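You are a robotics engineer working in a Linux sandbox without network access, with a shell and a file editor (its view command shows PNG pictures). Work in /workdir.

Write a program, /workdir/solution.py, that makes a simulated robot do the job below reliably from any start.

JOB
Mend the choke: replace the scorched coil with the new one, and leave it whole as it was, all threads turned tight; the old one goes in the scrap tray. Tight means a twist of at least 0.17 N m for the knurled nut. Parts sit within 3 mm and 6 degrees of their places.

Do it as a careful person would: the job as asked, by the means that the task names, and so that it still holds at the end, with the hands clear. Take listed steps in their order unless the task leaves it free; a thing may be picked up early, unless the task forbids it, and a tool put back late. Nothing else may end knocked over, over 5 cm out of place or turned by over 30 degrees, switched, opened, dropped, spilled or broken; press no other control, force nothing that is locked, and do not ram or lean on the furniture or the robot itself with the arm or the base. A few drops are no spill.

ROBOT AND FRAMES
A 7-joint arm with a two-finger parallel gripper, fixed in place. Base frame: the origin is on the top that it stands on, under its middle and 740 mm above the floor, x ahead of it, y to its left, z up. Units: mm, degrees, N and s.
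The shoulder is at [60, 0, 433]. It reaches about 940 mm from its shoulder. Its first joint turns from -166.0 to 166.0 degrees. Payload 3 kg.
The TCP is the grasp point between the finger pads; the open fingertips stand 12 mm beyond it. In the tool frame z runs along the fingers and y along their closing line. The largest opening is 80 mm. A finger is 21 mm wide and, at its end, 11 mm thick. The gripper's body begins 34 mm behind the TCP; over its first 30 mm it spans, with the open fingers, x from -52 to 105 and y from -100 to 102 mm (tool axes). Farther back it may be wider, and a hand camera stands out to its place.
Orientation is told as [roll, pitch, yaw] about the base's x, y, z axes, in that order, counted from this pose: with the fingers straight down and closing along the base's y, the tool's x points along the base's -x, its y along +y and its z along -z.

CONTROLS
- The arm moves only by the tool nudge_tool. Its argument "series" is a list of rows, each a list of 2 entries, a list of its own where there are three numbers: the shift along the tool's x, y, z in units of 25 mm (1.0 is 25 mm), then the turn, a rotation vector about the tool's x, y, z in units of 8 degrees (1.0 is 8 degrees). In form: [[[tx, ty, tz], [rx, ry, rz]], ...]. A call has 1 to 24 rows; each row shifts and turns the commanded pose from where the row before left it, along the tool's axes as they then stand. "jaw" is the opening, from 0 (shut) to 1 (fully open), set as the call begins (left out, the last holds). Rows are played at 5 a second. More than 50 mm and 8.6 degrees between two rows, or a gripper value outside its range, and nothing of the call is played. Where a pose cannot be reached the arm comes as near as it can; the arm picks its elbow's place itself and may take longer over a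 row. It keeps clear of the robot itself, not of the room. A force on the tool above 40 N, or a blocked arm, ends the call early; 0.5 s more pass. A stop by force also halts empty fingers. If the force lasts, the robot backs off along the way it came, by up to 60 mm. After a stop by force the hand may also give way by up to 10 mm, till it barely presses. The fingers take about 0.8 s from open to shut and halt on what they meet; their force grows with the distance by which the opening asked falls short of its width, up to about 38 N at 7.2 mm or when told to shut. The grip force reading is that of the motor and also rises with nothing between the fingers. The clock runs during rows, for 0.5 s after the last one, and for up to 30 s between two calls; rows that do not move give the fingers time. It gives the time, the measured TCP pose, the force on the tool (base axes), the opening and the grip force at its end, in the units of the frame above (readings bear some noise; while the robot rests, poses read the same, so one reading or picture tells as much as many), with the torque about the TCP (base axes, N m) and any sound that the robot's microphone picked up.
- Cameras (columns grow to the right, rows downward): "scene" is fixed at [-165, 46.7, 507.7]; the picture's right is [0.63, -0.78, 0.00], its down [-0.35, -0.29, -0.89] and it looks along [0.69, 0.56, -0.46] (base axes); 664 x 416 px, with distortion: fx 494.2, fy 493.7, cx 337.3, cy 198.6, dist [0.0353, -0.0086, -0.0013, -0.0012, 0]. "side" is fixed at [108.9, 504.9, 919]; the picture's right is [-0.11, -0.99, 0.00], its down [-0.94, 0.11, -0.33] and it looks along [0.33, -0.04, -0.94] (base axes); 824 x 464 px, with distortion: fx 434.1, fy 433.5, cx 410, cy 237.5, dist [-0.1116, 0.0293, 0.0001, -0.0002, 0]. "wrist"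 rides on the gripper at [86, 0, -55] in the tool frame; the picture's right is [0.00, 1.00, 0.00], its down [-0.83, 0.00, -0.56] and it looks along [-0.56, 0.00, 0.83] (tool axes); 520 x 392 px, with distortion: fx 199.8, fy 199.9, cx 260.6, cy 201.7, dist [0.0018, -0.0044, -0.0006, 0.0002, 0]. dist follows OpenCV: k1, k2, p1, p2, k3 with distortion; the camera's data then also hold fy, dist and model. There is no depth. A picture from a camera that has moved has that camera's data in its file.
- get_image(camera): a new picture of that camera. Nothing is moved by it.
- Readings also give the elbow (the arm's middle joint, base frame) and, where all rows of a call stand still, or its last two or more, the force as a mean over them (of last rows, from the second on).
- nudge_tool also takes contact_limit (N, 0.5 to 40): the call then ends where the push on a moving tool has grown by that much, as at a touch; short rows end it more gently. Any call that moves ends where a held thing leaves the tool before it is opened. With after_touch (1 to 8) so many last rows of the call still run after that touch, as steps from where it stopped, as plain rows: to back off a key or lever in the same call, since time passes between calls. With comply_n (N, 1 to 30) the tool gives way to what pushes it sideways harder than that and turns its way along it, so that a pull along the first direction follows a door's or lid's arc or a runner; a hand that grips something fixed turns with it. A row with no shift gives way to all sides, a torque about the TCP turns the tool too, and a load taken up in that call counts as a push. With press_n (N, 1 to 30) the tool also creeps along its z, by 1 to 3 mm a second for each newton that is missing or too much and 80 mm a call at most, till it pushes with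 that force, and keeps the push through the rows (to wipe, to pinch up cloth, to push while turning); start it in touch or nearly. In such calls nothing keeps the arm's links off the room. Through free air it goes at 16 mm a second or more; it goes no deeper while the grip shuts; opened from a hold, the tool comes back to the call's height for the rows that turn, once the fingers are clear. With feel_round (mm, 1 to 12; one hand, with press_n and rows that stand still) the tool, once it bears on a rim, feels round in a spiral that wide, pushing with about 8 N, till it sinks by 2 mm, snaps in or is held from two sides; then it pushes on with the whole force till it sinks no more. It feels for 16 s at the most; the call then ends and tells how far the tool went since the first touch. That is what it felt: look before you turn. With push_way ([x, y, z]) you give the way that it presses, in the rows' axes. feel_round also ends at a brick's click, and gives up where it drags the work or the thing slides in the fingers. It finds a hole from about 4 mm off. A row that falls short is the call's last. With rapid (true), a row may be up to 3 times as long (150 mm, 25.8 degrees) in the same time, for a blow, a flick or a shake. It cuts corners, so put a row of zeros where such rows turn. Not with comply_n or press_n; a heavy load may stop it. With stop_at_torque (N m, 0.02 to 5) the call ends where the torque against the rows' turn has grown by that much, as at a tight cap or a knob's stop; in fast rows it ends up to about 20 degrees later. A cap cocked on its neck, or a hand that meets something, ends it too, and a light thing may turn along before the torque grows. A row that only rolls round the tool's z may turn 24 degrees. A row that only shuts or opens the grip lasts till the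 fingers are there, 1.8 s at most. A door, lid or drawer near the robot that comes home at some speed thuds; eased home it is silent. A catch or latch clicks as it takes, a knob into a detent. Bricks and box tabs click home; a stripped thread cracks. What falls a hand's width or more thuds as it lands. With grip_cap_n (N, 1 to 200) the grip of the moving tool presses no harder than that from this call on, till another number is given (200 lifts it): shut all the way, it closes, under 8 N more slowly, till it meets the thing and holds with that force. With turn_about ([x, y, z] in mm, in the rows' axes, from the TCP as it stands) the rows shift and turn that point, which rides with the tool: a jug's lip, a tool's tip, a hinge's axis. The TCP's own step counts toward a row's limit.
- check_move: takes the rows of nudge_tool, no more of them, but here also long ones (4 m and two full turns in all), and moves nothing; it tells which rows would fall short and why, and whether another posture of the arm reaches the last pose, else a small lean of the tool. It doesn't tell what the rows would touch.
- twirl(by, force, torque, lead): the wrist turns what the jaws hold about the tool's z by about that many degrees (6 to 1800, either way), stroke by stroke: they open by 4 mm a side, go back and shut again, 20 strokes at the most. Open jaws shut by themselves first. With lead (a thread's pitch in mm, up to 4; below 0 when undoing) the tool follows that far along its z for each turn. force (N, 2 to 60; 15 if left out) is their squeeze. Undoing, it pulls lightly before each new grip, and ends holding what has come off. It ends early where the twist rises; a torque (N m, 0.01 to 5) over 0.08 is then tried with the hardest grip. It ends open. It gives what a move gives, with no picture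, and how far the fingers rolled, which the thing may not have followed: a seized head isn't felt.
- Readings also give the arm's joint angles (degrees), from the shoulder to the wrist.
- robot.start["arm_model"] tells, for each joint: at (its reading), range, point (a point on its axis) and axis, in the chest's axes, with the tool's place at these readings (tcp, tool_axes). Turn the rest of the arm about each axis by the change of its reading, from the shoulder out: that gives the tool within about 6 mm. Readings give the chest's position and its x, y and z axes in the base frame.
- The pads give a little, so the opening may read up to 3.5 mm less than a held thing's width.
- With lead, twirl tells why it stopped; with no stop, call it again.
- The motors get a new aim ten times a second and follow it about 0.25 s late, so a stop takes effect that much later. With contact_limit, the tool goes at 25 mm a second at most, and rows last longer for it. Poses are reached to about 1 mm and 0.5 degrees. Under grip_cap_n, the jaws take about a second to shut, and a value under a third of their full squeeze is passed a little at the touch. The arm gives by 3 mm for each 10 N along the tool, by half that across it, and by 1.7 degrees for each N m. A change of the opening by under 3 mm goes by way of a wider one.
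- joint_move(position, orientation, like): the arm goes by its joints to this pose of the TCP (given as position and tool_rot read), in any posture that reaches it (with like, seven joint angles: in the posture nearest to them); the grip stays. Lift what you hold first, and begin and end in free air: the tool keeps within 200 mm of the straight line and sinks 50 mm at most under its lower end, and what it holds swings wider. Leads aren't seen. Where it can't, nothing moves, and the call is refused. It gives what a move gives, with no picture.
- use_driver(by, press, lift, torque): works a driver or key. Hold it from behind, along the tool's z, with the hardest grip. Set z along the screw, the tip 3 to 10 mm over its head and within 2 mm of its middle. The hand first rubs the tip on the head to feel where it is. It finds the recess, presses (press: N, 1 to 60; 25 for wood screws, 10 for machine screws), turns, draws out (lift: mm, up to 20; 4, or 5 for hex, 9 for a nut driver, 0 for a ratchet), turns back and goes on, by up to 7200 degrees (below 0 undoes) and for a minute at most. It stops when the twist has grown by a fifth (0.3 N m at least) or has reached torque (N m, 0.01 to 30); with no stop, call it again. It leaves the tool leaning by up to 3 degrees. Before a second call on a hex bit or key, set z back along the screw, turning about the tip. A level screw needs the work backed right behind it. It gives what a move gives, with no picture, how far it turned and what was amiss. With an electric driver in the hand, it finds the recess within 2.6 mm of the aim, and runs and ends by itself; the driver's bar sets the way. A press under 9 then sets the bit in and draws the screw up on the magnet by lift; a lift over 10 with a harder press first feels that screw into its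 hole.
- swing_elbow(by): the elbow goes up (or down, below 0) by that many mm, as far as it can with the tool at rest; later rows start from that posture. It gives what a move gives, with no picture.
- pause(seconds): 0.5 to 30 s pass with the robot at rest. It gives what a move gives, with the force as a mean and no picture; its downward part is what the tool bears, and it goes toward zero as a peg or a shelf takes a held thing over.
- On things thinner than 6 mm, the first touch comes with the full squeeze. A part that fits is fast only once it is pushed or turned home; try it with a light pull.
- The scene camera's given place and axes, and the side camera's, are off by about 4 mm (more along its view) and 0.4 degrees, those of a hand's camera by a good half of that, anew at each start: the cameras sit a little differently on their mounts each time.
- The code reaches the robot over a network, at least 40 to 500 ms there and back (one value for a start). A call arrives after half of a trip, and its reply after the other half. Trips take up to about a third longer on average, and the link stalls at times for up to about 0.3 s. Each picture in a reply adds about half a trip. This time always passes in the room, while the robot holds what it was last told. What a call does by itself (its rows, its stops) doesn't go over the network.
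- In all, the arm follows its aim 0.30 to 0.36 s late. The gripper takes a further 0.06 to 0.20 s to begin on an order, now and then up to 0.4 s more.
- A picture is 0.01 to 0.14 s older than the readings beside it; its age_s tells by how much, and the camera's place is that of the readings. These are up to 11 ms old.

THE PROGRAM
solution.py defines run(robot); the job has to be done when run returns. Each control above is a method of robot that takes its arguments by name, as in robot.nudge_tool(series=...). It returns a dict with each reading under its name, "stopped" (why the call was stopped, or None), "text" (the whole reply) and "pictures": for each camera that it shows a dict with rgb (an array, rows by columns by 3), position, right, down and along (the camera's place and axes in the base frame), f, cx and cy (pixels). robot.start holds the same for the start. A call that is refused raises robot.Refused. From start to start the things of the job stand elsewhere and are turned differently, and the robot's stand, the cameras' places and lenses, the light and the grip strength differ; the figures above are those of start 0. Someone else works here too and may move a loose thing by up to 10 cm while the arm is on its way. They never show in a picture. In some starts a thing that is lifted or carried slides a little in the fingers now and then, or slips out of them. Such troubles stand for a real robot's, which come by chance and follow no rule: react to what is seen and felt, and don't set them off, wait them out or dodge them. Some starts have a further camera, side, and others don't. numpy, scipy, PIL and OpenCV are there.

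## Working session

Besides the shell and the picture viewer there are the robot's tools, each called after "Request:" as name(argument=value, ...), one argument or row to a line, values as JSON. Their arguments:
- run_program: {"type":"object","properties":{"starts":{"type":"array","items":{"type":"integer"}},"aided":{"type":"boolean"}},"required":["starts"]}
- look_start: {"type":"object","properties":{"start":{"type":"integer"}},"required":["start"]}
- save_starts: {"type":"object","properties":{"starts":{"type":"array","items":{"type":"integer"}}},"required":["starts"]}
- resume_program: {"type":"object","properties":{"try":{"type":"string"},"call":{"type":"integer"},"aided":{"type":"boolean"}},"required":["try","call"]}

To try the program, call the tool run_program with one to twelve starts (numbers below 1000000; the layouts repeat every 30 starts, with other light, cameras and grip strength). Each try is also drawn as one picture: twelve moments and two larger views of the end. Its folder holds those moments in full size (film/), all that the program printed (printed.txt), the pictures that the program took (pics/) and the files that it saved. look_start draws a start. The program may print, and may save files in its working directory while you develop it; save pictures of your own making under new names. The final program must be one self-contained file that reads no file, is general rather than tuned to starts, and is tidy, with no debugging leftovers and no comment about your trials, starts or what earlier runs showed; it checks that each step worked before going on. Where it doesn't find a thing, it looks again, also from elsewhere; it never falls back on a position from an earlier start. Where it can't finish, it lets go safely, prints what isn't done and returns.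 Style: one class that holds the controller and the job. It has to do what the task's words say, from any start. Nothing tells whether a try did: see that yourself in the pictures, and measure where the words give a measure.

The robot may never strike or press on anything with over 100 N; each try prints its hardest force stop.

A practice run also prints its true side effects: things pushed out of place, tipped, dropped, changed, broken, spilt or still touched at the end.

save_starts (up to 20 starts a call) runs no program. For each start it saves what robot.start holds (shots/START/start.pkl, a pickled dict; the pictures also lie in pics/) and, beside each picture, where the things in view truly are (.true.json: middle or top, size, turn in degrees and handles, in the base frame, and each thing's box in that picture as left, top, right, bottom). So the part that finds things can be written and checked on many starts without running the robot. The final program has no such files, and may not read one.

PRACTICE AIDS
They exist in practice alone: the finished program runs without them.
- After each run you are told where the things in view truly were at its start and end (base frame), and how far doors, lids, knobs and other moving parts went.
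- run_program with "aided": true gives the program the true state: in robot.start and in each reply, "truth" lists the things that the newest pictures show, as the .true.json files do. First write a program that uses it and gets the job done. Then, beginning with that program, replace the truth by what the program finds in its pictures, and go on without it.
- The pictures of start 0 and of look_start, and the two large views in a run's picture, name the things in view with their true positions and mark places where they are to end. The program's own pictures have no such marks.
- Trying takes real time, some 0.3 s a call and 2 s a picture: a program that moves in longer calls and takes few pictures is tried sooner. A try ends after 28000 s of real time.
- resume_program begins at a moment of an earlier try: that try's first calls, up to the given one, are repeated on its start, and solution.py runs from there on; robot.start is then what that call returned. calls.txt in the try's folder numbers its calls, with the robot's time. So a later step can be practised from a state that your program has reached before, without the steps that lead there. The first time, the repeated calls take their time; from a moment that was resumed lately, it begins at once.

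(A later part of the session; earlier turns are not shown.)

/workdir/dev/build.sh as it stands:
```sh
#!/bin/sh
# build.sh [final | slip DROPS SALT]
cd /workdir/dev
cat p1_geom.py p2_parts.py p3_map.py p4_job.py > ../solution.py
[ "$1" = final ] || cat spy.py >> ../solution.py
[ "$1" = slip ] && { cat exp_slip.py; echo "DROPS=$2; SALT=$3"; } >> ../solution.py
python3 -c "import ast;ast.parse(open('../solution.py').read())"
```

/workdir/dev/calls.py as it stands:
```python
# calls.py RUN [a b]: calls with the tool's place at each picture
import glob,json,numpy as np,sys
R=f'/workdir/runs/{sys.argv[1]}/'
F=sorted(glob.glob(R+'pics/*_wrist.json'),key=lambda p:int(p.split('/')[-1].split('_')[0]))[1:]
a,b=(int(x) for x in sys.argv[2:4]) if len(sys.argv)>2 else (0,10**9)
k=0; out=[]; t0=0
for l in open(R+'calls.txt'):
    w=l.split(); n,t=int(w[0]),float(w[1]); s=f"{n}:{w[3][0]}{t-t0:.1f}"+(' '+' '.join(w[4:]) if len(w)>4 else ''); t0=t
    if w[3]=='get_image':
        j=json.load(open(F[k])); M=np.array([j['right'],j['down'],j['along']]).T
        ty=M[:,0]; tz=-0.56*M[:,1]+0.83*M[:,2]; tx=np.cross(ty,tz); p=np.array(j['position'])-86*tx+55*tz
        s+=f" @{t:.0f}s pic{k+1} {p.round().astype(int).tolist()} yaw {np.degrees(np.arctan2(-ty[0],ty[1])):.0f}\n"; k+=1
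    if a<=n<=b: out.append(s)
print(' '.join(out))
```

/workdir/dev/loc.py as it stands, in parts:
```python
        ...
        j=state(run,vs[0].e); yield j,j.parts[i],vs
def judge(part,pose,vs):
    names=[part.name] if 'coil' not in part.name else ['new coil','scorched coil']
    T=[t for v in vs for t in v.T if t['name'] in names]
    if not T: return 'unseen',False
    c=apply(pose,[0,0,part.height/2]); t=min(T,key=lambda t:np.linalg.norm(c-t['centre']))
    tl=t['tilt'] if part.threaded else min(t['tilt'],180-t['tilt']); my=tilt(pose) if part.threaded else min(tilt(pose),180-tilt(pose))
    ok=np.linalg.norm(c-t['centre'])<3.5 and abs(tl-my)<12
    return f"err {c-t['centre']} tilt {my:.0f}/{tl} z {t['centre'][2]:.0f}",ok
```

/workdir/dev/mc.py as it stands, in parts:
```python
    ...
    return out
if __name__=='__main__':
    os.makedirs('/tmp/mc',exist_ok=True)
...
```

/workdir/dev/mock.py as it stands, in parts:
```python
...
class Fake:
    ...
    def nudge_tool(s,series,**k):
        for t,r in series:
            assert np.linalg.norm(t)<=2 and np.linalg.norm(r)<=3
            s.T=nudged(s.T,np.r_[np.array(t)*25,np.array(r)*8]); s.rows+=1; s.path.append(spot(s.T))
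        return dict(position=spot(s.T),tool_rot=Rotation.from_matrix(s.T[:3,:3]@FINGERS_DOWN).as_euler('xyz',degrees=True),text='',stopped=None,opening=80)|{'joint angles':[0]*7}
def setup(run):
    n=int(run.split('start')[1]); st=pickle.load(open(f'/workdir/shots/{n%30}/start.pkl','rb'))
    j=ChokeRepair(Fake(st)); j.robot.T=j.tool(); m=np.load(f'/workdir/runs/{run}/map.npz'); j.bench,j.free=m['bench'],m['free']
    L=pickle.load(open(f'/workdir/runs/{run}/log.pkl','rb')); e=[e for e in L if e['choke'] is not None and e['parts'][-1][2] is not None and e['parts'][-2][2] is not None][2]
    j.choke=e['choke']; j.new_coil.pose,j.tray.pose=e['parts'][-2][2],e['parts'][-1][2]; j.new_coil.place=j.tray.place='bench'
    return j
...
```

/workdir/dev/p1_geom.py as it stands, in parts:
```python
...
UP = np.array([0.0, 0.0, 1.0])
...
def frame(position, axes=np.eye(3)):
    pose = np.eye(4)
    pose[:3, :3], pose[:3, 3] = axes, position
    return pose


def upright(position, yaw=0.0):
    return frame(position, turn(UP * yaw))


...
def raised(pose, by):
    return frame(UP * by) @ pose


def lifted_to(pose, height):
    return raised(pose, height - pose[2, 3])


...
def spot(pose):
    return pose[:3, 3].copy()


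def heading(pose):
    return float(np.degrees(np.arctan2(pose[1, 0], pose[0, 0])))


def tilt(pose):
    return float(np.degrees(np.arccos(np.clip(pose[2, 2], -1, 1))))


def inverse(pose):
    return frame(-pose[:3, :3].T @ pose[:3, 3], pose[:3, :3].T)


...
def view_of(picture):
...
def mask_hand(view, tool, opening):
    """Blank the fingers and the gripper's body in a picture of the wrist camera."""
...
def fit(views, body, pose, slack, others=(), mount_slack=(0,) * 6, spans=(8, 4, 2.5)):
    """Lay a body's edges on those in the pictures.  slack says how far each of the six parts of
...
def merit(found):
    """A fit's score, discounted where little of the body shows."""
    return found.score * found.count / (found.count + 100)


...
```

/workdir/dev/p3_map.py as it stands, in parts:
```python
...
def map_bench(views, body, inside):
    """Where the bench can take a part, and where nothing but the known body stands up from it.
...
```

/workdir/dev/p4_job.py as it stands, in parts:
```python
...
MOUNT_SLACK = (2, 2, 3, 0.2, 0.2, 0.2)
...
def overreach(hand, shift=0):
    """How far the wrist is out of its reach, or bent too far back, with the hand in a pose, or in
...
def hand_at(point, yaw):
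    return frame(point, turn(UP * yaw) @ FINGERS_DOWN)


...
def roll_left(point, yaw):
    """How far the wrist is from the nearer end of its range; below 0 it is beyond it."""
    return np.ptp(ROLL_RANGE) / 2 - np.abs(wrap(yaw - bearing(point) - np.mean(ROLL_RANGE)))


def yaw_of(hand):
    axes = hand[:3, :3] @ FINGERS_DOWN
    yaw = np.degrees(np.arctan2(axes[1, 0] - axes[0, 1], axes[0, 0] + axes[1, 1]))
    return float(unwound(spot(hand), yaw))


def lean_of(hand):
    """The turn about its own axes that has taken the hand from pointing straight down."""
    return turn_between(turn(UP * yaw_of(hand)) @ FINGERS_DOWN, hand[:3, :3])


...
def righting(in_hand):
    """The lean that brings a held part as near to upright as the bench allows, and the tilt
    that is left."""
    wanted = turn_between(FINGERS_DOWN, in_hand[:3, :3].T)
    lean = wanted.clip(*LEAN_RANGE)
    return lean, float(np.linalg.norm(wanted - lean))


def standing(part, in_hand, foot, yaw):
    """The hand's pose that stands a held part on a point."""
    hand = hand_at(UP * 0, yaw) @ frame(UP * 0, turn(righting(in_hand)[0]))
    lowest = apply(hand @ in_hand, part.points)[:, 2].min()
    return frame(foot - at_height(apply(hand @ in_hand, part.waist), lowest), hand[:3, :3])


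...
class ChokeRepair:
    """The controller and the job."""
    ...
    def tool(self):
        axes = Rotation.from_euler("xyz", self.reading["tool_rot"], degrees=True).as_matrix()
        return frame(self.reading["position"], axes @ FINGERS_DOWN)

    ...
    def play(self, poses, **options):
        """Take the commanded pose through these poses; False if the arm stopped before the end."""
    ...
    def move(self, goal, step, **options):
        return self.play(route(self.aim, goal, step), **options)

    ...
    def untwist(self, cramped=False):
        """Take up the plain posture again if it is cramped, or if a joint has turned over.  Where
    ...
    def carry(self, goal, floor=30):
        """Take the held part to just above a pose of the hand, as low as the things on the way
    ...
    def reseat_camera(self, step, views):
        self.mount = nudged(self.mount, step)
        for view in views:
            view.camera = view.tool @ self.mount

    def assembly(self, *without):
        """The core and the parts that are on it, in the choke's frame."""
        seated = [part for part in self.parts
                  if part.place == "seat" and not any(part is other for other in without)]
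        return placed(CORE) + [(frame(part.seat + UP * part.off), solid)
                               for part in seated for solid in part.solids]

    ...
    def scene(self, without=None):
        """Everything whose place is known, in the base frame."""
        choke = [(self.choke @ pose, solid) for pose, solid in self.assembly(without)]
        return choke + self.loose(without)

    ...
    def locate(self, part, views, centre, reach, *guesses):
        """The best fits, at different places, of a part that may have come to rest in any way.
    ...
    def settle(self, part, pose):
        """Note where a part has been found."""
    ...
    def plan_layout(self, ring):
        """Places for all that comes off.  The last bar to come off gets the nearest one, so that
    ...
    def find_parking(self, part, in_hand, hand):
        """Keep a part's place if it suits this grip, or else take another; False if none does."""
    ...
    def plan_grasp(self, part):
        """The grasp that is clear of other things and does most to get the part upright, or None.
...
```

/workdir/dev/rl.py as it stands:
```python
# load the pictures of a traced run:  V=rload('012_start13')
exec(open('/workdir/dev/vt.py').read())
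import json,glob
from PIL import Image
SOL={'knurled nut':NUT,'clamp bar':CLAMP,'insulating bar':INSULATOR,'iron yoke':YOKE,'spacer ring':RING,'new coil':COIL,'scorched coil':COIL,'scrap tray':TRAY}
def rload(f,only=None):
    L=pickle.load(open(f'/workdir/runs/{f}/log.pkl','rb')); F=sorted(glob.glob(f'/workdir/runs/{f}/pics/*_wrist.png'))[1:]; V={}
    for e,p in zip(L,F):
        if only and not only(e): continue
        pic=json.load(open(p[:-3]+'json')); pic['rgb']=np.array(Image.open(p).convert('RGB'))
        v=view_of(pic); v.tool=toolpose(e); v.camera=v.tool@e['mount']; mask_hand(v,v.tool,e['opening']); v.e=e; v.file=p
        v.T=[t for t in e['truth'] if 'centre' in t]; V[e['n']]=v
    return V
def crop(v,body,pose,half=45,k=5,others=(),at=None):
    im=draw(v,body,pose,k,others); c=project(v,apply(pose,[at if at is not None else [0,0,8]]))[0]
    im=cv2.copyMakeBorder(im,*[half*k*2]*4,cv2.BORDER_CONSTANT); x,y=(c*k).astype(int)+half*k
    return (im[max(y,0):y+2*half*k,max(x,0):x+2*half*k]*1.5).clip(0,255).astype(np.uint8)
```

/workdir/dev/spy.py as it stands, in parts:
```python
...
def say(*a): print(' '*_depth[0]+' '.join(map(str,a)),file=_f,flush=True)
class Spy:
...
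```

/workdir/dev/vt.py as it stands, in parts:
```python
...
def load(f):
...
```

```bash
cd /workdir && cat > dev/replay.py <<'E'
# offline state from the pictures of an untraced run
exec(open('/workdir/dev/loc.py').read().split('if __name__')[0].split('def judge')[0])
def pic(f):
    p=json.load(open(f)); p['rgb']=np.array(Image.open(f[:-4]+'png').convert('RGB')); return p
def replay(run,first,study,choke,tray,coil):
    R=f'/workdir/runs/{run}/pics/'; n=int(run.split('start')[1])
    F=sorted(glob.glob(R+'*_wrist.json'),key=lambda p:int(p.split('/')[-1].split('_')[0]))
    st=pickle.load(open(f'/workdir/shots/{n%30}/start.pkl','rb')); j=ChokeRepair(Fake(st))
    cam=view_of(pic(F[study[1]])).camera
    ty=cam[:3,0].copy(); ty[2]=0; ty/=np.linalg.norm(ty); tz=-UP; tx=np.cross(ty,tz)
    T=frame(spot(cam)-86*tx+55*tz,np.c_[tx,ty,tz]); j.mount=inverse(T)@cam; m0=j.mount.copy()
    def V(i,op=80):
        v=view_of(pic(F[i])); v.tool=v.camera@inverse(m0); v.camera=v.tool@j.mount; mask_hand(v,v.tool,op); return v
    S=[V(i) for i in first]; j.choke=choke
    f=fit([S[first.index(i)] for i in study],j.assembly(),j.choke,(5,5,0,0,0,3),(),MOUNT_SLACK,spans=(14,8,4,2.5)); j.choke=f.pose; j.reseat_camera(f.mount,S)
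    j.views=S; j.tray.pose=tray; j.new_coil.pose=coil; j.tray.place=j.new_coil.place='bench'
    j.bench,j.free=map_bench(S,j.scene(),spot(j.choke))
    return j,V
def put(j,T): j.aim=j.robot.T=T; j.reading=j.robot.nudge_tool([])
E
cat > /tmp/r82.py <<'E'
exec(open('/workdir/dev/replay.py').read())
j,V=replay('044_start82',list(range(1,9)),[6,7,8],upright([603,462,0],80),upright([402,273,0],-90),upright([280,389,0]))
j.choke=upright([577,444,0],80); j.plan_layout(j.rings[1]); nut=j.nuts[0]
print([(p.name,spot(p.park),round(heading(p.park))) for p in j.parts if p.park is not None])
nut.place='lost'; vs=[V(i) for i in range(15,19)]; put(j,vs[-1].tool)
F=j.locate(nut,vs,np.array([329.,450,0]),140); print([(round(merit(f),2),spot(f.pose),round(tilt(f.pose))) for f in F])
j.settle(nut,F[0].pose); g=j.plan_grasp(nut)
print(g.kind,spot(g.hand),yaw_of(g.hand),lean_of(g.hand),g.price,'park',spot(nut.park),heading(nut.park),'roll left',roll_left(spot(g.hand),yaw_of(g.hand)))
put(j,raised(g.hand,25)); j.in_hand=inverse(g.hand)@g.pose; j.held=nut; j.held_width=24; nut.place='hand'
print(j.find_parking(nut,j.in_hand,j.aim),spot(nut.park),heading(nut.park),righting(j.in_hand))
goal=standing(nut,j.in_hand,spot(nut.park),heading(nut.park)); print(spot(goal),yaw_of(goal),lean_of(goal))
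got=[]; j.sweep=lambda poses,**k: got.extend(poses); j.carry(goal)
for p in got: print(spot(p),round(yaw_of(p)),lean_of(p),round(float(overreach(p)),1),round(float(roll_left(spot(p),yaw_of(p)))))
E
python3 /tmp/r82.py
cat > solution.py <<'E'
def run(robot):
    print(robot.start["text"])
E
```

```text
[('knurled nut', array([350., 460.,   0.]), -168), ('knurled nut', array([320., 190.,   0.]), -142), ('clamp bar', array([290., 310.,   0.]), 50), ('insulating bar', array([470., 560.,   0.]), 20), ('iron yoke', array([420., 440.,   0.]), 80), ('spacer ring', array([490., 460.,   0.]), -5)]
[(0.62, array([372. , 474.5,  18.6]), 179)]
square [371.7 474.2  17.5] 195.35304188634402 [-0.9 43.9  0. ] 259.3267277070383 park [380. 500.   0.] 15.353041886344041 roll left 63.324515565141326
True [380. 500.   0.] 15.353041886344041 (array([ -0., -32.,   0.]), 103.0)
[369.4 497.3  15.9] 15.353041886344045 [  0. -32.   0.]
[371.7 474.2  60.1] 195 [-0.9 43.9  0. ] 0.0 63
[371.7 475.1  60.6] 188 [-0.9 40.9  0. ] 0.0 71
[371.6 476.   61.1] 181 [-0.9 37.8 -0. ] 0.0 78
[371.5 477.   61.6] 174 [-0.8 34.8  0. ] 0.0 85
[371.4 477.9  62. ] 167 [-0.8 31.8  0. ] 0.0 92
[371.3 478.8  62.3] 159 [-0.8 28.7  0. ] 0.0 100
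[371.2 479.7  62.6] 152 [-0.7 25.7  0. ] 0.0 107
[371.1 480.7  62.8] 145 [-0.7 22.6 -0. ] 0.0 114
[371.  481.6  63. ] 138 [-0.6 19.6 -0. ] 0.0 121
[370.9 482.5  63.1] 131 [-0.6 16.6  0. ] 0.0 129
[370.8 483.4  63.2] 123 [-0.6 13.5  0. ] 0.0 136
[370.7 484.3  63.2] 116 [-0.5 10.5 -0. ] 0.0 143
[370.6 485.3  63.2] 109 [-0.5  7.5  0. ] 0.0 150
[370.6 486.2  63.2] 102 [-0.5  4.4 -0. ] 0.0 142
[370.5 487.1  63.1] 95 [-0.4  1.4 -0. ] 0.0 135
[370.4 488.   63. ] 87 [-0.4 -1.6  0. ] 0.0 128
[370.3 489.   62.8] 80 [-0.3 -4.7 -0. ] 0.0 121
[370.2 489.9  62.5] 73 [-0.3 -7.7 -0. ] 0.0 113
[370.1 490.8  62.2] 66 [ -0.3 -10.7   0. ] 0.0 106
[370.  491.7  61.9] 59 [ -0.2 -13.8   0. ] 0.0 99
[369.9 492.7  61.5] 51 [ -0.2 -16.8   0. ] 0.0 92
[369.8 493.6  61. ] 44 [ -0.2 -19.9   0. ] 0.0 84
[369.7 494.5  60.5] 37 [ -0.1 -22.9   0. ] 0.0 77
[369.6 495.4  59.9] 30 [ -0.1 -25.9   0. ] 0.0 70
[369.5 496.4  59.3] 23 [ -0. -29.  -0.] 0.0 63
[369.4 497.3  58.6] 15 [ -0. -32.  -0.] 0.0 55
```

Request:
resume_program(
  try="044_start82",
  call=89,
  aided=true,
)

```text
start 82: the program ran to its end; ended at 207 s after 0 calls; force stops 0; side effects: none; picture: runs/045_start82/film.png
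truly, at the start (base frame, mm): choke core middle [603.0, 462.0, 57.0], turned -100.0 degrees; red choke coil middle [613.0, 521.0, 39.0], turned -100.0 degrees; spacer ring middle [613.0, 521.0, 62.0], turned -100.0 degrees; new coil middle [280.0, 389.0, 17.0], turned 125.0 degrees; spacer ring middle [603.0, 462.0, 62.0], turned -100.0 degrees; blue choke coil middle [592.0, 403.0, 39.0], turned -100.0 degrees; spacer ring middle [592.0, 403.0, 62.0], turned -100.0 degrees; iron yoke middle [603.0, 462.0, 74.0], turned -100.0 degrees; insulating bar middle [603.0, 462.0, 86.0], turned -100.0 degrees; clamp bar middle [603.0, 462.0, 96.0], turned -100.0 degrees; knurled nut middle [621.0, 562.0, 111.0], turned -100.0 degrees; knurled nut middle [584.0, 361.0, 111.0], turned -100.0 degrees; scorched coil middle [603.0, 462.0, 39.0], turned -100.0 degrees; scrap tray top [402.0, 273.0, 4.0], turned -90.0 degrees; scrap tray middle [402.0, 273.0, 15.0], turned -90.0 degrees; leaflet middle [672.0, 195.0, 133.0], turned -133.0 degrees
truly, at the end (base frame, mm): choke core middle [577.0, 444.0, 57.0], turned -100.0 degrees; red choke coil middle [588.0, 503.0, 39.0], turned -100.0 degrees; spacer ring middle [588.0, 503.0, 62.0], turned -100.0 degrees; new coil middle [280.0, 389.0, 17.0], turned 125.0 degrees; spacer ring middle [577.0, 444.0, 62.0], turned -100.0 degrees; blue choke coil middle [567.0, 384.0, 39.0], turned -100.0 degrees; spacer ring middle [567.0, 384.0, 62.0], turned -100.0 degrees; iron yoke middle [577.0, 444.0, 74.0], turned -100.0 degrees; insulating bar middle [577.0, 444.0, 86.0], turned -100.0 degrees; clamp bar middle [577.0, 444.0, 96.0], turned -100.0 degrees; knurled nut middle [595.0, 544.0, 111.0], turned -100.0 degrees; knurled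 nut middle [304.0, 452.0, 10.0], turned 20.0 degrees; scorched coil middle [577.0, 444.0, 39.0], turned -100.0 degrees; scrap tray top [402.0, 273.0, 4.0], turned -90.0 degrees; scrap tray middle [402.0, 273.0, 15.0], turned -90.0 degrees; parts bin middle [520.0, -95.0, 45.0], turned -135.0 degrees
clock: 207.0
position: [334.6, 97.1, 114.3]
tool_rot: [0.0, 45.0, 120.0]
force: [0.0, 0.0, 0.1]
torque: [-0.02, 0.02, 0.0]
opening: 0.1
gripper_force: 26.2
joint angles: [127.3, 61.5, -47.6, 161.2, 55.6, 19.3, -96.2]
elbow: [-77.3, 279.6, 534.4]
joints allow a turn about the tool's z of: [120.0, -200.0]
chest position: [0.0, 0.0, 433.0]
chest axes: [[1.0, 0.0001, 0.0], [-0.0001, 1.0, 0.0], [0.0, 0.0, 1.0]]
```

```bash
cd /workdir && cp dev/final_044.py solution.py
```

```text
(no output)
```

```bash
cd /workdir && cat > dev/exp_lean.py <<'E'

def run(robot):
    global _f
    _f=open('log.txt','w')
    st=dict(robot.start); st['pictures']=robot.get_image(camera='wrist')['pictures']
    sp=Spy(robot); sp.start=st
    j=_job[0]=ChokeRepair(sp)
    A=lambda t:say(t,j.reading['joint angles'],j.reading['elbow'],j.reading['position'],j.reading['tool_rot'])
    A('start'); T=j.aim.copy()
    j.move(lifted_to(T,58),20,contact_limit=5); A('down')
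    j.move(lifted_to(j.aim,165),30); A('up')
    j.move(frame([-10,50,0])@lifted_to(T,58),20,contact_limit=5); A('down2')
    j.move(lifted_to(j.aim,165),30); A('up')
    j.untwist(True); A('plain')
    j.move(lifted_to(T,165),40); A('over')
    j.move(lifted_to(T,58),20,contact_limit=5); A('down')
    _f.close(); print('ok')
E
dev/build.sh && cat dev/exp_lean.py >> solution.py && python3 -c "import solution" && python3 -c "
import pickle;s=pickle.load(open('shots/22/start.pkl','rb'));print(s['arm_model'])"
```

```text
{'at': [15.83, -8.35, 2.86, 138.68, 0.55, 49.67, 18.3], 'range': [[-164.0, 164.0], [-99.0, 99.0], [-164.0, 164.0], [6.0, 174.0], [-164.0, 164.0], [-33.0, 179.0], [-209.0, 119.0]], 'point': [[60.0, 0.0, 0.0], [60.0, 0.0, 0.0], [15.8, -12.5, 312.7], [93.1, 13.7, 324.7], [421.5, 123.1, 139.0], [421.5, 123.1, 139.0], [505.0, 150.8, 32.0]], 'axis': [[0.0, 0.0, 1.0], [-0.2728, 0.9621, 0.0], [-0.1398, -0.0396, 0.9894], [-0.3199, 0.9474, -0.0072], [0.7237, 0.2394, -0.6472], [-0.314, 0.9494, 0.0001], [0.0, 0.0001, -1.0]], 'slides': [False, False, False, False, False, False, False], 'tcp': [505.0, 150.8, -68.0], 'tool_axes': [[-1.0, 0.0, 0.0], [0.0, 1.0, 0.0001], [0.0, 0.0001, -1.0]]}
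```

Request:
resume_program(
  try="044_start82",
  call=89,
  aided=true,
)

```text
start 82: the program ran to its end; ended at 239 s after 9 calls; force stops 0; side effects: none; picture: runs/046_start82/film.png
truly, at the start (base frame, mm): choke core middle [603.0, 462.0, 57.0], turned -100.0 degrees; red choke coil middle [613.0, 521.0, 39.0], turned -100.0 degrees; spacer ring middle [613.0, 521.0, 62.0], turned -100.0 degrees; new coil middle [280.0, 389.0, 17.0], turned 125.0 degrees; spacer ring middle [603.0, 462.0, 62.0], turned -100.0 degrees; blue choke coil middle [592.0, 403.0, 39.0], turned -100.0 degrees; spacer ring middle [592.0, 403.0, 62.0], turned -100.0 degrees; iron yoke middle [603.0, 462.0, 74.0], turned -100.0 degrees; insulating bar middle [603.0, 462.0, 86.0], turned -100.0 degrees; clamp bar middle [603.0, 462.0, 96.0], turned -100.0 degrees; knurled nut middle [621.0, 562.0, 111.0], turned -100.0 degrees; knurled nut middle [584.0, 361.0, 111.0], turned -100.0 degrees; scorched coil middle [603.0, 462.0, 39.0], turned -100.0 degrees; scrap tray top [402.0, 273.0, 4.0], turned -90.0 degrees; scrap tray middle [402.0, 273.0, 15.0], turned -90.0 degrees; leaflet middle [672.0, 195.0, 133.0], turned -133.0 degrees
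truly, at the end (base frame, mm): choke core middle [577.0, 444.0, 57.0], turned -100.0 degrees; red choke coil middle [588.0, 503.0, 39.0], turned -100.0 degrees; spacer ring middle [588.0, 503.0, 62.0], turned -100.0 degrees; new coil middle [280.0, 389.0, 17.0], turned 125.0 degrees; spacer ring middle [577.0, 444.0, 62.0], turned -100.0 degrees; blue choke coil middle [567.0, 384.0, 39.0], turned -100.0 degrees; spacer ring middle [567.0, 384.0, 62.0], turned -100.0 degrees; iron yoke middle [577.0, 444.0, 74.0], turned -100.0 degrees; insulating bar middle [577.0, 444.0, 86.0], turned -100.0 degrees; clamp bar middle [577.0, 444.0, 96.0], turned -100.0 degrees; knurled nut middle [595.0, 544.0, 111.0], turned -100.0 degrees; knurled nut middle [304.0, 452.0, 10.0], turned 20.0 degrees; scorched coil middle [577.0, 444.0, 39.0], turned -100.0 degrees; scrap tray top [402.0, 273.0, 4.0], turned -90.0 degrees; scrap tray middle [402.0, 273.0, 15.0], turned -90.0 degrees; parts bin middle [520.0, -95.0, 45.0], turned -135.0 degrees
ok
```

```bash
cd /workdir && cp dev/final_044.py solution.py && cat runs/046_start82/log.txt | cut -c1-420
```

```text
start [127.3, 61.5, -47.6, 161.2, 55.6, 19.3, -96.2] [-77.3, 279.6, 534.4] [334.6, 97.1, 114.3] [0.0, 45.0, 120.0]
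#1 211s n3 [335.   97.4  57.3] 120.0 e [ 0.4  0.3 -0.7] [-0.   0.1  0.1] F [0.6 0.1 0.2] T-0.04 op 0.1 j3 -40 contact_limit=5 
down [129.7, 76.8, -40.3, 152.0, 76.2, 26.5, -105.3] [-104.5, 278.9, 443.9] [335.0, 97.4, 57.3] [0.1, 45.0, 120.2]
#2 213s n4 [334.6  97.4 155.7] 120.1 e [-0.   0.3 -9.3] [0.  0.2 0.1] F [ 0.2 -0.3  0.1] T0.00 op 0.1 j3 -57   out of reach, approached as far as the arm can: row 4 (row 4: the arm would meet the robot's body; short by 8.0 mm and 0.0 degrees)
up [141.8, 68.7, -57.3, 163.5, 64.2, 33.5, -105.0] [-140.6, 247.4, 508.0] [334.6, 97.4, 155.7] [0.2, 44.9, 120.2]
#3 218s n6 [325.5 147.5  59.6] 120.0 e [0.9 0.4 1.6] [ 0.  -0.4  0.1] F [-0.4 -1.   0.9] T-0.02 op 0.1 j3 -45 contact_limit=5 
down2 [135.7, 76.7, -45.0, 149.3, 67.0, 33.4, -95.4] [-129.6, 267.3, 448.8] [325.5, 147.5, 59.6] [-0.5, 45.2, 119.7]
#4 220s n4 [323.8 146.3 164.2] 120.0 e [-0.8 -0.8 -0.8] [ 0.2 -0.3  0.1] F [0.5 0.  0. ] T0.00 op 0.1 j3 -64  
up [141.4, 56.1, -63.6, 162.5, 37.0, 30.7, -83.9] [-113.8, 235.5, 580.5] [323.8, 146.3, 164.2] [-0.5, 45.0, 119.7]
#5 224s n4 [324.6 147.2 330.3] 120.0 e [0.  0.1 0.3] [ 0.2 -0.5  0.1] F [ 0.4  0.3 -0.9] T0.04 op 0.1 j3 -47  
> swing [418.3 199.2 390. ]
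MEM 95 swing
plain [25.5, -21.0, 3.6, 147.2, 1.5, 53.9, 89.0] [25.3, -12.6, 755.2] [418.5, 199.6, 390.0] [-0.1, -0.1, -61.1]
#7 234s n24 [335.1  97.1 164.2] 120.0 e [ 0.5 -0.  -0.8] [0.2 0.  0.4] F [ 0.  -0.5 -0.3] T0.01 op 0.1 j3 -4  
over [40.3, 7.3, -3.5, 163.1, -74.0, 46.3, -13.3] [154.9, 74.6, 735.0] [335.1, 97.1, 164.2] [-0.1, 44.8, 120.3]
#8 239s n6 [335.4  98.1  58.2] 120.0 e [0.8 1.  0.2] [0.2 0.  0.2] F [-0.1  0.4 -0.5] T0.01 op 0.1 j3 -7 contact_limit=5 
down [43.5, 32.7, -6.6, 151.2, -86.0, 40.9, 5.1] [239.4, 159.1, 656.3] [335.4, 98.1, 58.2] [-0.1, 44.8, 120.1]
```

```bash
cd /workdir && cat > dev/exp_lean.py <<'E'

def run(robot):
    global _f
    _f=open('log.txt','w')
    st=dict(robot.start); st['pictures']=robot.get_image(camera='wrist')['pictures']
    sp=Spy(robot); sp.start=st
    j=_job[0]=ChokeRepair(sp)
    A=lambda t:say(t,j.reading['clock'],j.reading['joint angles'],j.reading['elbow'],j.reading['position'],j.reading['tool_rot'])
    def S(by):
        try:
            j.reading=sp.swing_elbow(by=by); A('swing %d'%by); say([l for l in j.reading['text'].split('\n') if not l.startswith(('clock','position','tool_rot','force','torque','opening','gripper_force','joint','elbow','chest'))],j.reading['stopped'])
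        except robot.Refused as e: say('refused',by,e)
    A('start'); T=j.aim.copy()
    j.move(lifted_to(T,58),20); A('down')
    j.move(lifted_to(j.aim,165),30); A('up')
    S(400); S(200); S(200)
    j.play([j.aim]*2); A('rest')
    j.move(lifted_to(T,58),20); A('down')
    S(200)
    j.move(lifted_to(j.aim,165),30); A('up')
    j.move(hand_at(np.array([450,300,200.]),0),40); A('plain')
    S(200)
    j.play([j.aim]*2); A('rest')
    _f.close(); print('ok')
E
dev/build.sh && cat dev/exp_lean.py >> solution.py && python3 -c "import solution"
```

```text
(no output)
```

Request:
resume_program(
  try="044_start82",
  call=89,
  aided=true,
)

```text
start 82: the program ran to its end; ended at 231 s after 13 calls; force stops 0; side effects: none; picture: runs/047_start82/film.png
truly, at the start (base frame, mm): choke core middle [603.0, 462.0, 57.0], turned -100.0 degrees; red choke coil middle [613.0, 521.0, 39.0], turned -100.0 degrees; spacer ring middle [613.0, 521.0, 62.0], turned -100.0 degrees; new coil middle [280.0, 389.0, 17.0], turned 125.0 degrees; spacer ring middle [603.0, 462.0, 62.0], turned -100.0 degrees; blue choke coil middle [592.0, 403.0, 39.0], turned -100.0 degrees; spacer ring middle [592.0, 403.0, 62.0], turned -100.0 degrees; iron yoke middle [603.0, 462.0, 74.0], turned -100.0 degrees; insulating bar middle [603.0, 462.0, 86.0], turned -100.0 degrees; clamp bar middle [603.0, 462.0, 96.0], turned -100.0 degrees; knurled nut middle [621.0, 562.0, 111.0], turned -100.0 degrees; knurled nut middle [584.0, 361.0, 111.0], turned -100.0 degrees; scorched coil middle [603.0, 462.0, 39.0], turned -100.0 degrees; scrap tray top [402.0, 273.0, 4.0], turned -90.0 degrees; scrap tray middle [402.0, 273.0, 15.0], turned -90.0 degrees; leaflet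 middle [672.0, 195.0, 133.0], turned -133.0 degrees
truly, at the end (base frame, mm): choke core middle [577.0, 444.0, 57.0], turned -100.0 degrees; red choke coil middle [588.0, 503.0, 39.0], turned -100.0 degrees; spacer ring middle [588.0, 503.0, 62.0], turned -100.0 degrees; new coil middle [280.0, 389.0, 17.0], turned 125.0 degrees; spacer ring middle [577.0, 444.0, 62.0], turned -100.0 degrees; blue choke coil middle [567.0, 384.0, 39.0], turned -100.0 degrees; spacer ring middle [567.0, 384.0, 62.0], turned -100.0 degrees; iron yoke middle [577.0, 444.0, 74.0], turned -100.0 degrees; insulating bar middle [577.0, 444.0, 86.0], turned -100.0 degrees; clamp bar middle [577.0, 444.0, 96.0], turned -100.0 degrees; knurled nut middle [595.0, 544.0, 111.0], turned -100.0 degrees; knurled nut middle [304.0, 452.0, 10.0], turned 20.0 degrees; scorched coil middle [577.0, 444.0, 39.0], turned -100.0 degrees; scrap tray top [402.0, 273.0, 4.0], turned -90.0 degrees; scrap tray middle [402.0, 273.0, 15.0], turned -90.0 degrees; leaflet middle [672.0, 195.0, 133.0], turned -133.0 degrees
ok
```

```bash
cd /workdir && cp dev/final_044.py solution.py && cat runs/047_start82/log.txt | cut -c1-330; python3 dev/calls.py 044_start85 | grep -n "" | awk '{print}' | cut -c1-260 | sed -n '8,200p' | grep -vE "^[0-9]+: [0-9]+:n[0-9.]+ [0-9]+:n[0-9.]+ [0-9]+:g[0-9.]+ @" 
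```

```text
start 207.0 [127.3, 61.5, -47.6, 161.2, 55.6, 19.3, -96.2] [-77.3, 279.6, 534.4] [334.6, 97.1, 114.3] [0.0, 45.0, 120.0]
#1 209s n3 [335.   97.3  56.9] 120.0 e [ 0.4  0.2 -1.1] [-0.   0.1  0.1] F [0.7 0.  0.2] T-0.04 op 0.1 j3 -40  
down 209.4 [129.7, 76.8, -40.3, 151.9, 76.1, 26.5, -105.2] [-103.5, 278.9, 443.9] [335.0, 97.3, 56.9] [0.1, 45.0, 120.2]
#2 211s n4 [334.4  97.2 155.2] 120.2 e [-0.2  0.1 -9.8] [0.1 0.1 0.1] F [ 0.2 -0.3  0. ] T0.00 op 0.1 j3 -57   out of reach, approached as far as the arm can: row 4 (row 4: the arm would meet the robot's body; short by 8.0 mm and 0.0 degrees)
up 211.1 [141.7, 68.6, -57.2, 163.5, 64.2, 33.3, -104.9] [-140.6, 247.4, 508.0] [334.4, 97.2, 155.2] [0.1, 44.9, 120.2]
swing 400 214.4 [105.9, 22.2, -63.8, 164.3, -58.1, 28.6, -21.2] [88.5, 165.8, 711.2] [334.5, 97.7, 155.1] [0.1, 45.0, 120.2]
['out of reach, approached as far as the arm can: row 1'] None
swing 200 216.2 [80.3, 12.8, -41.6, 162.8, -69.4, 38.8, -14.4] [133.7, 120.2, 729.7] [334.4, 97.5, 155.1] [0.1, 45.0, 120.2]
['out of reach, approached as far as the arm can: row 1'] None
swing 200 217.4 [80.4, 12.8, -41.6, 162.8, -69.3, 38.7, -14.4] [133.7, 120.2, 729.7] [334.3, 97.5, 155.1] [0.1, 45.0, 120.2]
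['out of reach, approached as far as the arm can: row 1'] None
#6 219s n2 [334.3  97.5 155.1] 120.2 e [-0.1  0.3 -0.1] [-0.1 -0.1 -0. ] F [-0.1 -0.3 -0.3] T0.01 op 0.1 j3 -42  
rest 218.7 [80.4, 12.8, -41.6, 162.8, -69.3, 38.7, -14.4] [133.7, 120.2, 729.7] [334.3, 97.5, 155.1] [0.1, 45.0, 120.2]
#7 221s n5 [335.1  95.9  58.1] 120.0 e [ 0.5 -1.2  0.1] [-0.1  0.1  0.1] F [0.9 1.1 0.9] T0.00 op 0.1 j3 -34  
down 220.6 [75.7, 39.6, -33.7, 152.5, -73.3, 23.2, 0.5] [166.2, 233.0, 634.6] [335.1, 95.9, 58.1] [0.2, 45.0, 120.2]
swing 200 222.2 [59.0, 34.7, -20.1, 151.6, -81.3, 33.0, 3.8] [207.3, 194.3, 647.4] [335.6, 96.3, 58.5] [0.1, 45.0, 120.2]
['out of reach, approached as far as the arm can: row 1'] None
#9 224s n4 [334.4  97.2 166.1] 120.0 e [-0.2  0.1  1.1] [0.1 0.2 0.2] F [-0.6  0.  -0.4] T-0.03 op 0.1 j3 -22  
up 223.9 [59.0, 7.2, -21.6, 163.4, -71.8, 44.4, -14.8] [146.0, 82.9, 736.6] [334.4, 97.2, 166.1] [0.2, 44.8, 120.3]
#10 228s n17 [451.1 300.8 200.2] 0.0 e [1.1 0.8 0.2] [-0.3 -0.2 -0. ] F [0.3 0.  0.4] T-0.01 op 0.1 j3 -19  
plain 228.3 [58.0, 16.3, -19.0, 138.5, 11.0, 26.5, 29.8] [166.1, 123.4, 716.1] [451.1, 300.8, 200.2] [-0.3, -0.2, 0.0]
swing 200 229.5 [57.9, 16.2, -18.9, 138.5, 11.0, 26.5, 29.7] [166.1, 123.4, 716.1] [451.1, 300.7, 200.3] [-0.2, -0.2, 0.2]
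['out of reach, approached as far as the arm can: row 1'] None
#12 231s n2 [451.1 300.7 200.3] 0.0 e [1.1 0.7 0.3] [-0.2 -0.2  0.2] F [ 0.1  0.1 -0. ] T-0.01 op 0.1 j3 -19  
rest 230.8 [57.9, 16.3, -18.9, 138.5, 11.0, 26.5, 29.7] [166.1, 123.4, 716.1] [451.1, 300.7, 200.3] [-0.2, -0.2, 0.2]
10: 28:n4.2 29:n1.6 30:n4.3 31:n4.2 32:n4.2 33:n4.3 34:n4.0 35:n4.1 36:n4.2 37:n4.2 38:n4.1 39:n3.8 40:n4.0 41:n4.0 42:n4.1 43:n3.8 44:n4.2 45:n1.3 46:n1.4 47:n1.6 48:n3.9 49:n3.6 50:n1.4 51:n1.6 52:n3.3 53:n1.8 54:g0.2 @136s pic10 [456, 515, 161] yaw -46
11: 55:n4.0 56:n1.0 57:n1.7 58:n3.8 59:n3.8 60:n4.2 61:n4.3 62:n4.2 63:n4.3 64:n4.0 65:n4.3 66:n4.2 67:n4.2 68:n4.2 69:n4.2 70:n4.3 71:n3.8 72:n4.2 73:n1.3 74:n1.4 75:n1.6 76:n3.7 77:n3.6 78:n1.4 79:n1.7 80:n2.6 81:g0.2 @222s pic11 [573, 485, 160] yaw 165
12: 82:n4.3 83:n1.6 84:n2.2 85:n3.9 86:n3.6 87:n1.4 88:n1.8 89:n2.5 90:n2.5 91:g0.2 @246s pic12 [560, 488, 160] yaw -14
13: 92:n4.8 93:n1.0 94:n1.4 95:n1.4 96:n3.5 97:n3.5 98:n1.5 99:n1.6 100:n2.4 101:g0.2 @268s pic13 [560, 488, 156] yaw -14
14: 102:n5.2 103:n1.8 104:n2.2 105:n3.1 106:n3.7 107:n1.4 108:n1.6 109:n1.9 110:g0.2 @289s pic14 [562, 493, 161] yaw 21
15: 111:n5.7 112:n1.0 113:n1.0 114:n2.1 115:n1.6 116:n2.4 117:n3.9 118:n1.4 119:n1.7 120:n1.2 121:n1.8 122:g0.2 @313s pic15 [561, 489, 156] yaw 21
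16: 123:n5.9 124:n1.0 125:n2.1 126:n3.0 127:n2.5 128:g0.2 @328s pic16 [441, 352, 118] yaw 21
17: 129:n1.7 130:n3.4 131:n1.5 132:n1.2 133:g0.2 @336s pic17 [440, 350, 114] yaw 21
19: 137:n2.6 138:g0.2 @342s pic19 [561, 494, 174] yaw -15
23: 148:n5.3 149:n1.0 150:n1.0 151:n1.4 152:n1.9 153:n3.9 154:n1.0 155:n3.2 156:n10.2 157:n1.4 158:n1.5 159:g0.2 @385s pic23 [561, 490, 159] yaw 131
24: 160:n2.8 161:n1.4 162:n1.2 163:g0.2 @391s pic24 [549, 402, 102] yaw 66
25: 164:n4.9 165:n1.6 166:n2.0 167:n2.3 168:n1.1 169:n3.0 170:n2.5 171:n1.4 172:n1.4 173:g0.2 @411s pic25 [559, 491, 160] yaw 21
27: 177:n5.1 178:n1.0 179:n1.4 180:n1.8 181:n3.1 182:n1.5 183:n2.9 184:n1.5 185:n1.0 186:n1.0 187:n2.4 188:n1.4 189:n1.1 190:n2.7 191:n1.2 192:n1.0 193:n3.3 194:n2.1 195:n1.6 196:n1.3 197:g0.2 @454s pic27 [562, 494, 162] yaw -15
29: 201:n5.4 202:n1.2 203:n1.0 204:n1.4 205:n1.9 206:n3.1 207:n1.0 208:n3.1 209:g0.2 @476s pic29 [561, 490, 101] yaw -14
30: 210:n1.6 211:n1.0 212:n1.0 213:n3.0 214:n2.1 215:n1.4 216:n1.2 217:g0.2 @488s pic30 [563, 491, 163] yaw -14
31: 218:n1.6 219:n1.0 220:n1.7 221:g0.2 @492s pic31 [559, 489, 164] yaw -41
35: 231:n31.0 232:n2.4 233:n1.2 234:g0.2 @536s pic35 [413, 167, 99] yaw 166
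36: 235:n5.5 236:n1.0 237:n1.6 238:n1.6 239:n1.7 240:n1.2 241:n1.7 242:g0.1 @550s pic36 [398, 167, 165] yaw -148
40: 252:n23.8 253:n1.9 254:n1.2 255:g0.2 @586s pic40 [376, 234, 99] yaw -10
41: 256:n5.3 257:n1.1 258:n1.6 259:n1.8 260:n5.7 261:n1.1 262:n1.0 263:n3.2 264:n2.7 265:n1.7 266:n1.2 267:g0.2 @613s pic41 [568, 489, 158] yaw 166
42: 268:n2.6 269:n2.2 270:n1.3 271:g0.1 @619s pic42 [310, 349, 104] yaw -120
43: 272:n5.0 273:n1.0 274:n1.4 275:n1.8 276:n3.9 277:n1.1 278:n3.4 279:n1.6 280:n3.8 281:n4.3 282:n4.0 283:n4.2 284:n4.1 285:n4.2 286:n4.3 287:n4.2 288:n4.2 289:n4.4 290:n4.2 291:n4.3 292:n3.8 293:n1.2 294:n1.5 295:n2.1 296:n2.3 297:n1.8 298:n3.3 299:n2.9 300:
44: 302:n5.0 303:n1.3 304:n1.6 305:n2.0 306:n3.7 307:n1.0 308:n1.1 309:n2.7 310:n17.6 311:n2.3 312:n4.3 313:n4.2 314:n4.0 315:n4.4 316:n4.0 317:n4.1 318:n4.2 319:n3.9 320:n4.0 321:n3.8 322:n2.8 323:n1.8 324:n1.3 325:n2.0 326:n1.7 327:g0.2 @798s pic44 [463, 515
46: 331:n3.6 332:g0.2 @806s pic46 [553, 482, 178] yaw -9
49: 339:n1.8 340:n2.8 341:n2.1 342:g0.2 @819s pic49 [453, 494, 160] yaw -46
50: 343:n3.8 344:n1.6 345:n3.9 346:n4.2 347:n4.3 348:n3.8 349:n4.0 350:n3.8 351:n4.3 352:n3.8 353:n4.4 354:n1.3 355:n1.4 356:n1.2 357:n4.0 358:n3.9 359:n1.2 360:n1.6 361:n1.3 362:n4.2 363:n3.8 364:n1.3 365:n1.4 366:n1.8 367:n1.3 368:n1.0 369:n2.4 370:n5.6 371:
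51: 392:n4.2 393:n1.1 394:n1.8 395:n1.0 396:n1.0 397:n1.2 398:n1.0 399:n1.1 400:n1.0 401:n1.1 402:n1.1 403:n1.0 404:n1.0 405:n1.1 406:n1.0 407:n1.0 408:n1.0 409:n1.1 410:n1.0 411:n1.0 412:n1.0 413:n1.1 414:n1.0 415:n1.0 416:n1.1 417:n1.0 418:n1.0 419:n1.8 420:
52: 424:n4.3 425:n1.0 426:n1.1 427:n1.4 428:n1.0 429:n1.0 430:n1.1 431:n1.0 432:n1.1 433:n1.0 434:n1.1 435:n1.0 436:n1.0 437:n1.0 438:n1.1 439:n1.0 440:n1.0 441:n1.0 442:n1.1 443:n1.0 444:n1.0 445:n1.0 446:n1.1 447:n1.0 448:n1.0 449:n1.0 450:n1.1 451:n1.0 452:
53: 463:n4.3 464:n1.1 465:n1.6 466:n1.0 467:n1.0 468:n1.0 469:n1.1 470:n1.0 471:n1.0 472:n1.4 473:n1.1 474:n1.8 475:g0.2 @1067s pic53 [655, 463, 159] yaw -120
54: 476:n4.3 477:n1.6 478:n1.0 479:n1.1 480:n1.0 481:n1.0 482:n1.0 483:n1.1 484:n1.0 485:n1.4 486:n1.4 487:n1.2 488:n1.5 489:n1.4 490:n1.4
```

```bash
cd /workdir && python3 dev/calls.py 044_start85 293 345 | cut -c1-700; ls runs/044_start85/film; cat > dev/pics.py <<'E'
import glob,json,numpy as np,cv2,sys
F=sorted(glob.glob(f'/workdir/runs/{sys.argv[1]}/pics/*_wrist.png'),key=lambda p:int(p.split('/')[-1].split('_')[0]))
ims=[]
for i in map(int,sys.argv[2:]):
    im=cv2.imread(F[i]); cv2.putText(im,f"{i}",(5,20),0,0.7,(0,0,255),2); ims.append(im)
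while len(ims)%3: ims.append(ims[0]*0)
cv2.imwrite('/tmp/m.png',np.vstack([np.hstack(ims[k:k+3]) for k in range(0,len(ims),3)]))
E
python3 dev/pics.py 044_start85 41 42 43 44 46 49; echo; python3 dev/calls.py 044_start87 | cut -c1-330 | grep -vE "^ [0-9]+:n[0-9.]+ [0-9]+:n[0-9.]+ [0-9]+:g[0-9.]+ @"
```

```text
293:n1.2 294:n1.5 295:n2.1 296:n2.3 297:n1.8 298:n3.3 299:n2.9 300:n2.1 301:g0.2 @710s pic43 [228, 331, 101] yaw 164
 302:n5.0 303:n1.3 304:n1.6 305:n2.0 306:n3.7 307:n1.0 308:n1.1 309:n2.7 310:n17.6 311:n2.3 312:n4.3 313:n4.2 314:n4.0 315:n4.4 316:n4.0 317:n4.1 318:n4.2 319:n3.9 320:n4.0 321:n3.8 322:n2.8 323:n1.8 324:n1.3 325:n2.0 326:n1.7 327:g0.2 @798s pic44 [463, 515, 161] yaw -46
 328:n2.5 329:n1.4 330:g0.2 @803s pic45 [560, 491, 333] yaw -46
 331:n3.6 332:g0.2 @806s pic46 [553, 482, 178] yaw -9
 333:n1.7 334:n1.0 335:g0.2 @809s pic47 [553, 482, 176] yaw 81
 336:n1.7 337:n1.1 338:g0.2 @812s pic48 [552, 481, 176] yaw 171
 339:n1.8 340:n2.8 341:n2.1 342:g0.2 @819s pic49 [453, 494, 160] yaw -46
 343:n3.8 344:n1.6 345:n3.9
00_0s.png
01_47s.png
02_76s.png
03_124s.png
04_180s.png
05_255s.png
06_325s.png
07_448s.png
08_650s.png
09_853s.png
10_950s.png
11_1088s.png

1:n1.1 2:j2.6 3:n1.2 4:g0.3 @5s pic1 [278, 348, 390] yaw -32
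 14:n16.4 15:g0.2 @32s pic5 [234, 281, 331] yaw -122
 25:n4.6 26:g0.2 @48s pic9 [234, 280, 160] yaw 4
 27:n2.8 28:n2.3 29:n1.8 30:n3.8 31:n1.3 32:n2.3 33:n1.4 34:n2.1 35:g0.3 @67s pic10 [238, 315, 328] yaw 4
 36:n4.0 37:g0.2 @71s pic11 [239, 312, 176] yaw 4
 47:n4.2 48:n1.6 49:n4.0 50:n4.3 51:n4.3 52:n4.3 53:n4.2 54:n3.9 55:n4.1 56:n4.5 57:n4.2 58:n4.4 59:n4.3 60:n4.0 61:n4.3 62:n3.9 63:n4.2 64:n1.4 65:n1.5 66:n1.7 67:n3.6 68:n1.3 69:n3.8 70:n1.5 71:n1.7 72:n3.0 73:n1.9 74:g0.3 @178s pic15 [340, 319, 161] yaw -49
 75:n4.3 76:n1.2 77:n1.8 78:n3.9 79:n4.0 80:n4.3 81:n4.3 82:n4.3 83:n4.0 84:n4.3 85:n4.4 86:n4.1 87:n3.9 88:n4.1 89:n4.2 90:n4.2 91:n3.9 92:n4.1 93:n1.3 94:n1.5 95:n1.8 96:n3.2 97:n1.3 98:n3.7 99:n1.5 100:n1.7 101:n2.6 102:n1.9 103:g0.3 @268s pic16 [227, 312, 162] yaw 4
 104:n4.4 105:n1.5 106:n2.2 107:n3.1 108:n1.1 109:n3.5 110:n1.5 111:n3.3 112:j3.0 113:n2.9 114:n2.3 115:g0.3 @298s pic17 [238, 314, 161] yaw -176
 116:n4.6 117:n1.5 118:n1.5 119:n2.8 120:n1.9 121:n3.7 122:n1.8 123:n1.9 124:n3.0 125:n2.0 126:g0.2 @322s pic18 [240, 312, 161] yaw 4
 127:n5.4 128:n1.2 129:n1.7 130:n2.1 131:n3.0 132:n3.7 133:n1.6 134:n1.7 135:n2.7 136:n1.7 137:g0.3 @348s pic19 [237, 313, 161] yaw -141
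 138:n6.1 139:n1.2 140:n1.7 141:n1.8 142:n2.2 143:n1.2 144:n3.6 145:n1.5 146:n1.9 147:n1.7 148:g0.2 @371s pic20 [239, 314, 162] yaw -141
 149:n6.3 150:n1.2 151:n1.7 152:n3.1 153:n3.6 154:g0.3 @387s pic21 [421, 587, 119] yaw -140
 155:n1.8 156:n3.6 157:n1.5 158:n1.4 159:g0.2 @395s pic22 [424, 588, 111] yaw -141
 163:n3.0 164:g0.4 @404s pic24 [239, 312, 174] yaw -176
 174:n5.0 175:n1.2 176:n2.2 177:n1.9 178:n3.2 179:n1.5 180:n3.1 181:n3.4 182:n1.5 183:n1.8 184:g0.3 @440s pic28 [239, 313, 159] yaw -31
 185:n4.5 186:n1.5 187:n1.3 188:g0.3 @448s pic29 [300, 408, 99] yaw -110
 189:n5.0 190:n1.1 191:n2.5 192:n1.9 193:n2.2 194:n1.7 195:n3.2 196:n6.9 197:n1.5 198:n1.5 199:g0.2 @476s pic30 [238, 310, 161] yaw -141
 200:n3.2 201:n1.7 202:n1.4 203:g0.3 @482s pic31 [300, 471, 99] yaw 4
 204:n5.4 205:n1.7 206:n2.1 207:n2.6 208:n1.5 209:n2.8 210:n1.6 211:n1.1 212:n3.2 213:n2.7 214:n1.5 215:n1.3 216:g0.3 @510s pic32 [239, 310, 162] yaw 4
 217:n3.3 218:n2.0 219:n1.3 220:g0.2 @517s pic33 [440, 351, 98] yaw -145
 221:n5.5 222:n1.1 223:n1.7 224:n2.0 225:n3.2 226:n1.5 227:n3.4 228:n1.9 229:n1.6 230:n1.3 231:g0.2 @540s pic34 [238, 310, 161] yaw -176
 232:n2.6 233:n1.8 234:n1.4 235:g0.2 @546s pic35 [291, 171, 100] yaw 49
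 236:n5.6 237:n1.2 238:n1.7 239:n2.0 240:n2.6 241:n1.1 242:n3.2 243:n2.5 244:n1.5 245:n1.4 246:g0.4 @570s pic36 [228, 312, 159] yaw 4
 247:n3.4 248:n2.1 249:n1.3 250:g0.3 @577s pic37 [321, 540, 102] yaw -172
 251:n5.2 252:n1.8 253:n1.9 254:n3.8 255:n1.2 256:n2.8 257:n6.4 258:n4.0 259:n5.0 260:n4.3 261:n4.0 262:n4.1 263:n4.9 264:n4.1 265:n3.9 266:n4.4 267:n4.3 268:n4.1 269:n4.8 270:n3.9 271:n1.4 272:n1.5 273:n1.4 274:n1.9 275:n1.9 276:n2.3 277:n2.4 278:n1.2 279:g0.3 @670s pic38 [399, 431, 100] yaw 176
 280:n5.1 281:n1.0 282:n1.1 283:n1.8 284:n1.9 285:n3.4 286:n1.2 287:n2.6 288:n5.1 289:n3.9 290:n4.2 291:n4.1 292:n4.3 293:n4.1 294:n4.2 295:n4.1 296:n3.9 297:n4.1 298:n3.9 299:n4.1 300:n4.6 301:n3.8 302:n1.4 303:n1.5 304:n1.3 305:n1.5 306:n1.2 307:n3.2 308:n1.1 309:g0.4 @758s pic39 [338, 319, 161] yaw -109
 322:n1.9 323:n3.2 324:n2.2 325:g0.3 @782s pic44 [339, 315, 160] yaw -110
 326:n4.4 327:n1.7 328:n1.2 329:n1.1 330:n1.1 331:n1.1 332:n1.2 333:n1.1 334:n1.1 335:n1.2 336:n1.1 337:n1.2 338:n1.2 339:n1.1 340:n1.1 341:n1.1 342:n1.2 343:n1.1 344:n1.1 345:n1.2 346:n1.1 347:n1.1 348:n2.1 349:n1.1 350:n1.1 351:n2.4 352:n1.1 353:n2.4 354:n2.0 355:g0.2 @824s pic45 [136, 302, 162] yaw -82
 356:n4.5 357:n1.5 358:n1.2 359:n1.3 360:n1.2 361:n1.2 362:n1.1 363:n1.1 364:n1.2 365:n1.0 366:n1.1 367:n1.2 368:n1.1 369:n1.1 370:n1.2 371:n1.1 372:n1.1 373:n1.1 374:n1.3 375:n1.2 376:n1.1 377:n2.0 378:n1.1 379:n1.2 380:n1.1 381:n1.1 382:n1.2 383:n1.1 384:n1.2 385:n1.1 386:n3.3 387:n1.4 388:n2.0 389:n2.0 390:g0.3 @872s pic46 [3
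 391:n4.1 392:n1.7 393:n1.2 394:n2.1 395:n1.1 396:n1.1 397:n2.4 398:n1.2 399:n1.1 400:n2.1 401:g0.2 @890s pic47 [137, 304, 164] yaw -82
 402:n4.7 403:n1.5 404:n1.2 405:n1.2 406:n1.1 407:n1.1 408:n1.6 409:n1.3 410:n1.5 411:n1.6 412:g0.3 @907s pic48 [238, 310, 159] yaw -176
 413:n2.2 414:n2.4 415:n1.7 416:n2.7 417:n1.6 418:n1.9 419:n1.3 420:n2.2 421:g0.2 @923s pic49 [231, 282, 331] yaw -176
 422:n3.5 423:g0.3 @927s pic50 [231, 280, 177] yaw -176
 430:n1.8 431:n1.3 432:n1.3 433:n1.3
```

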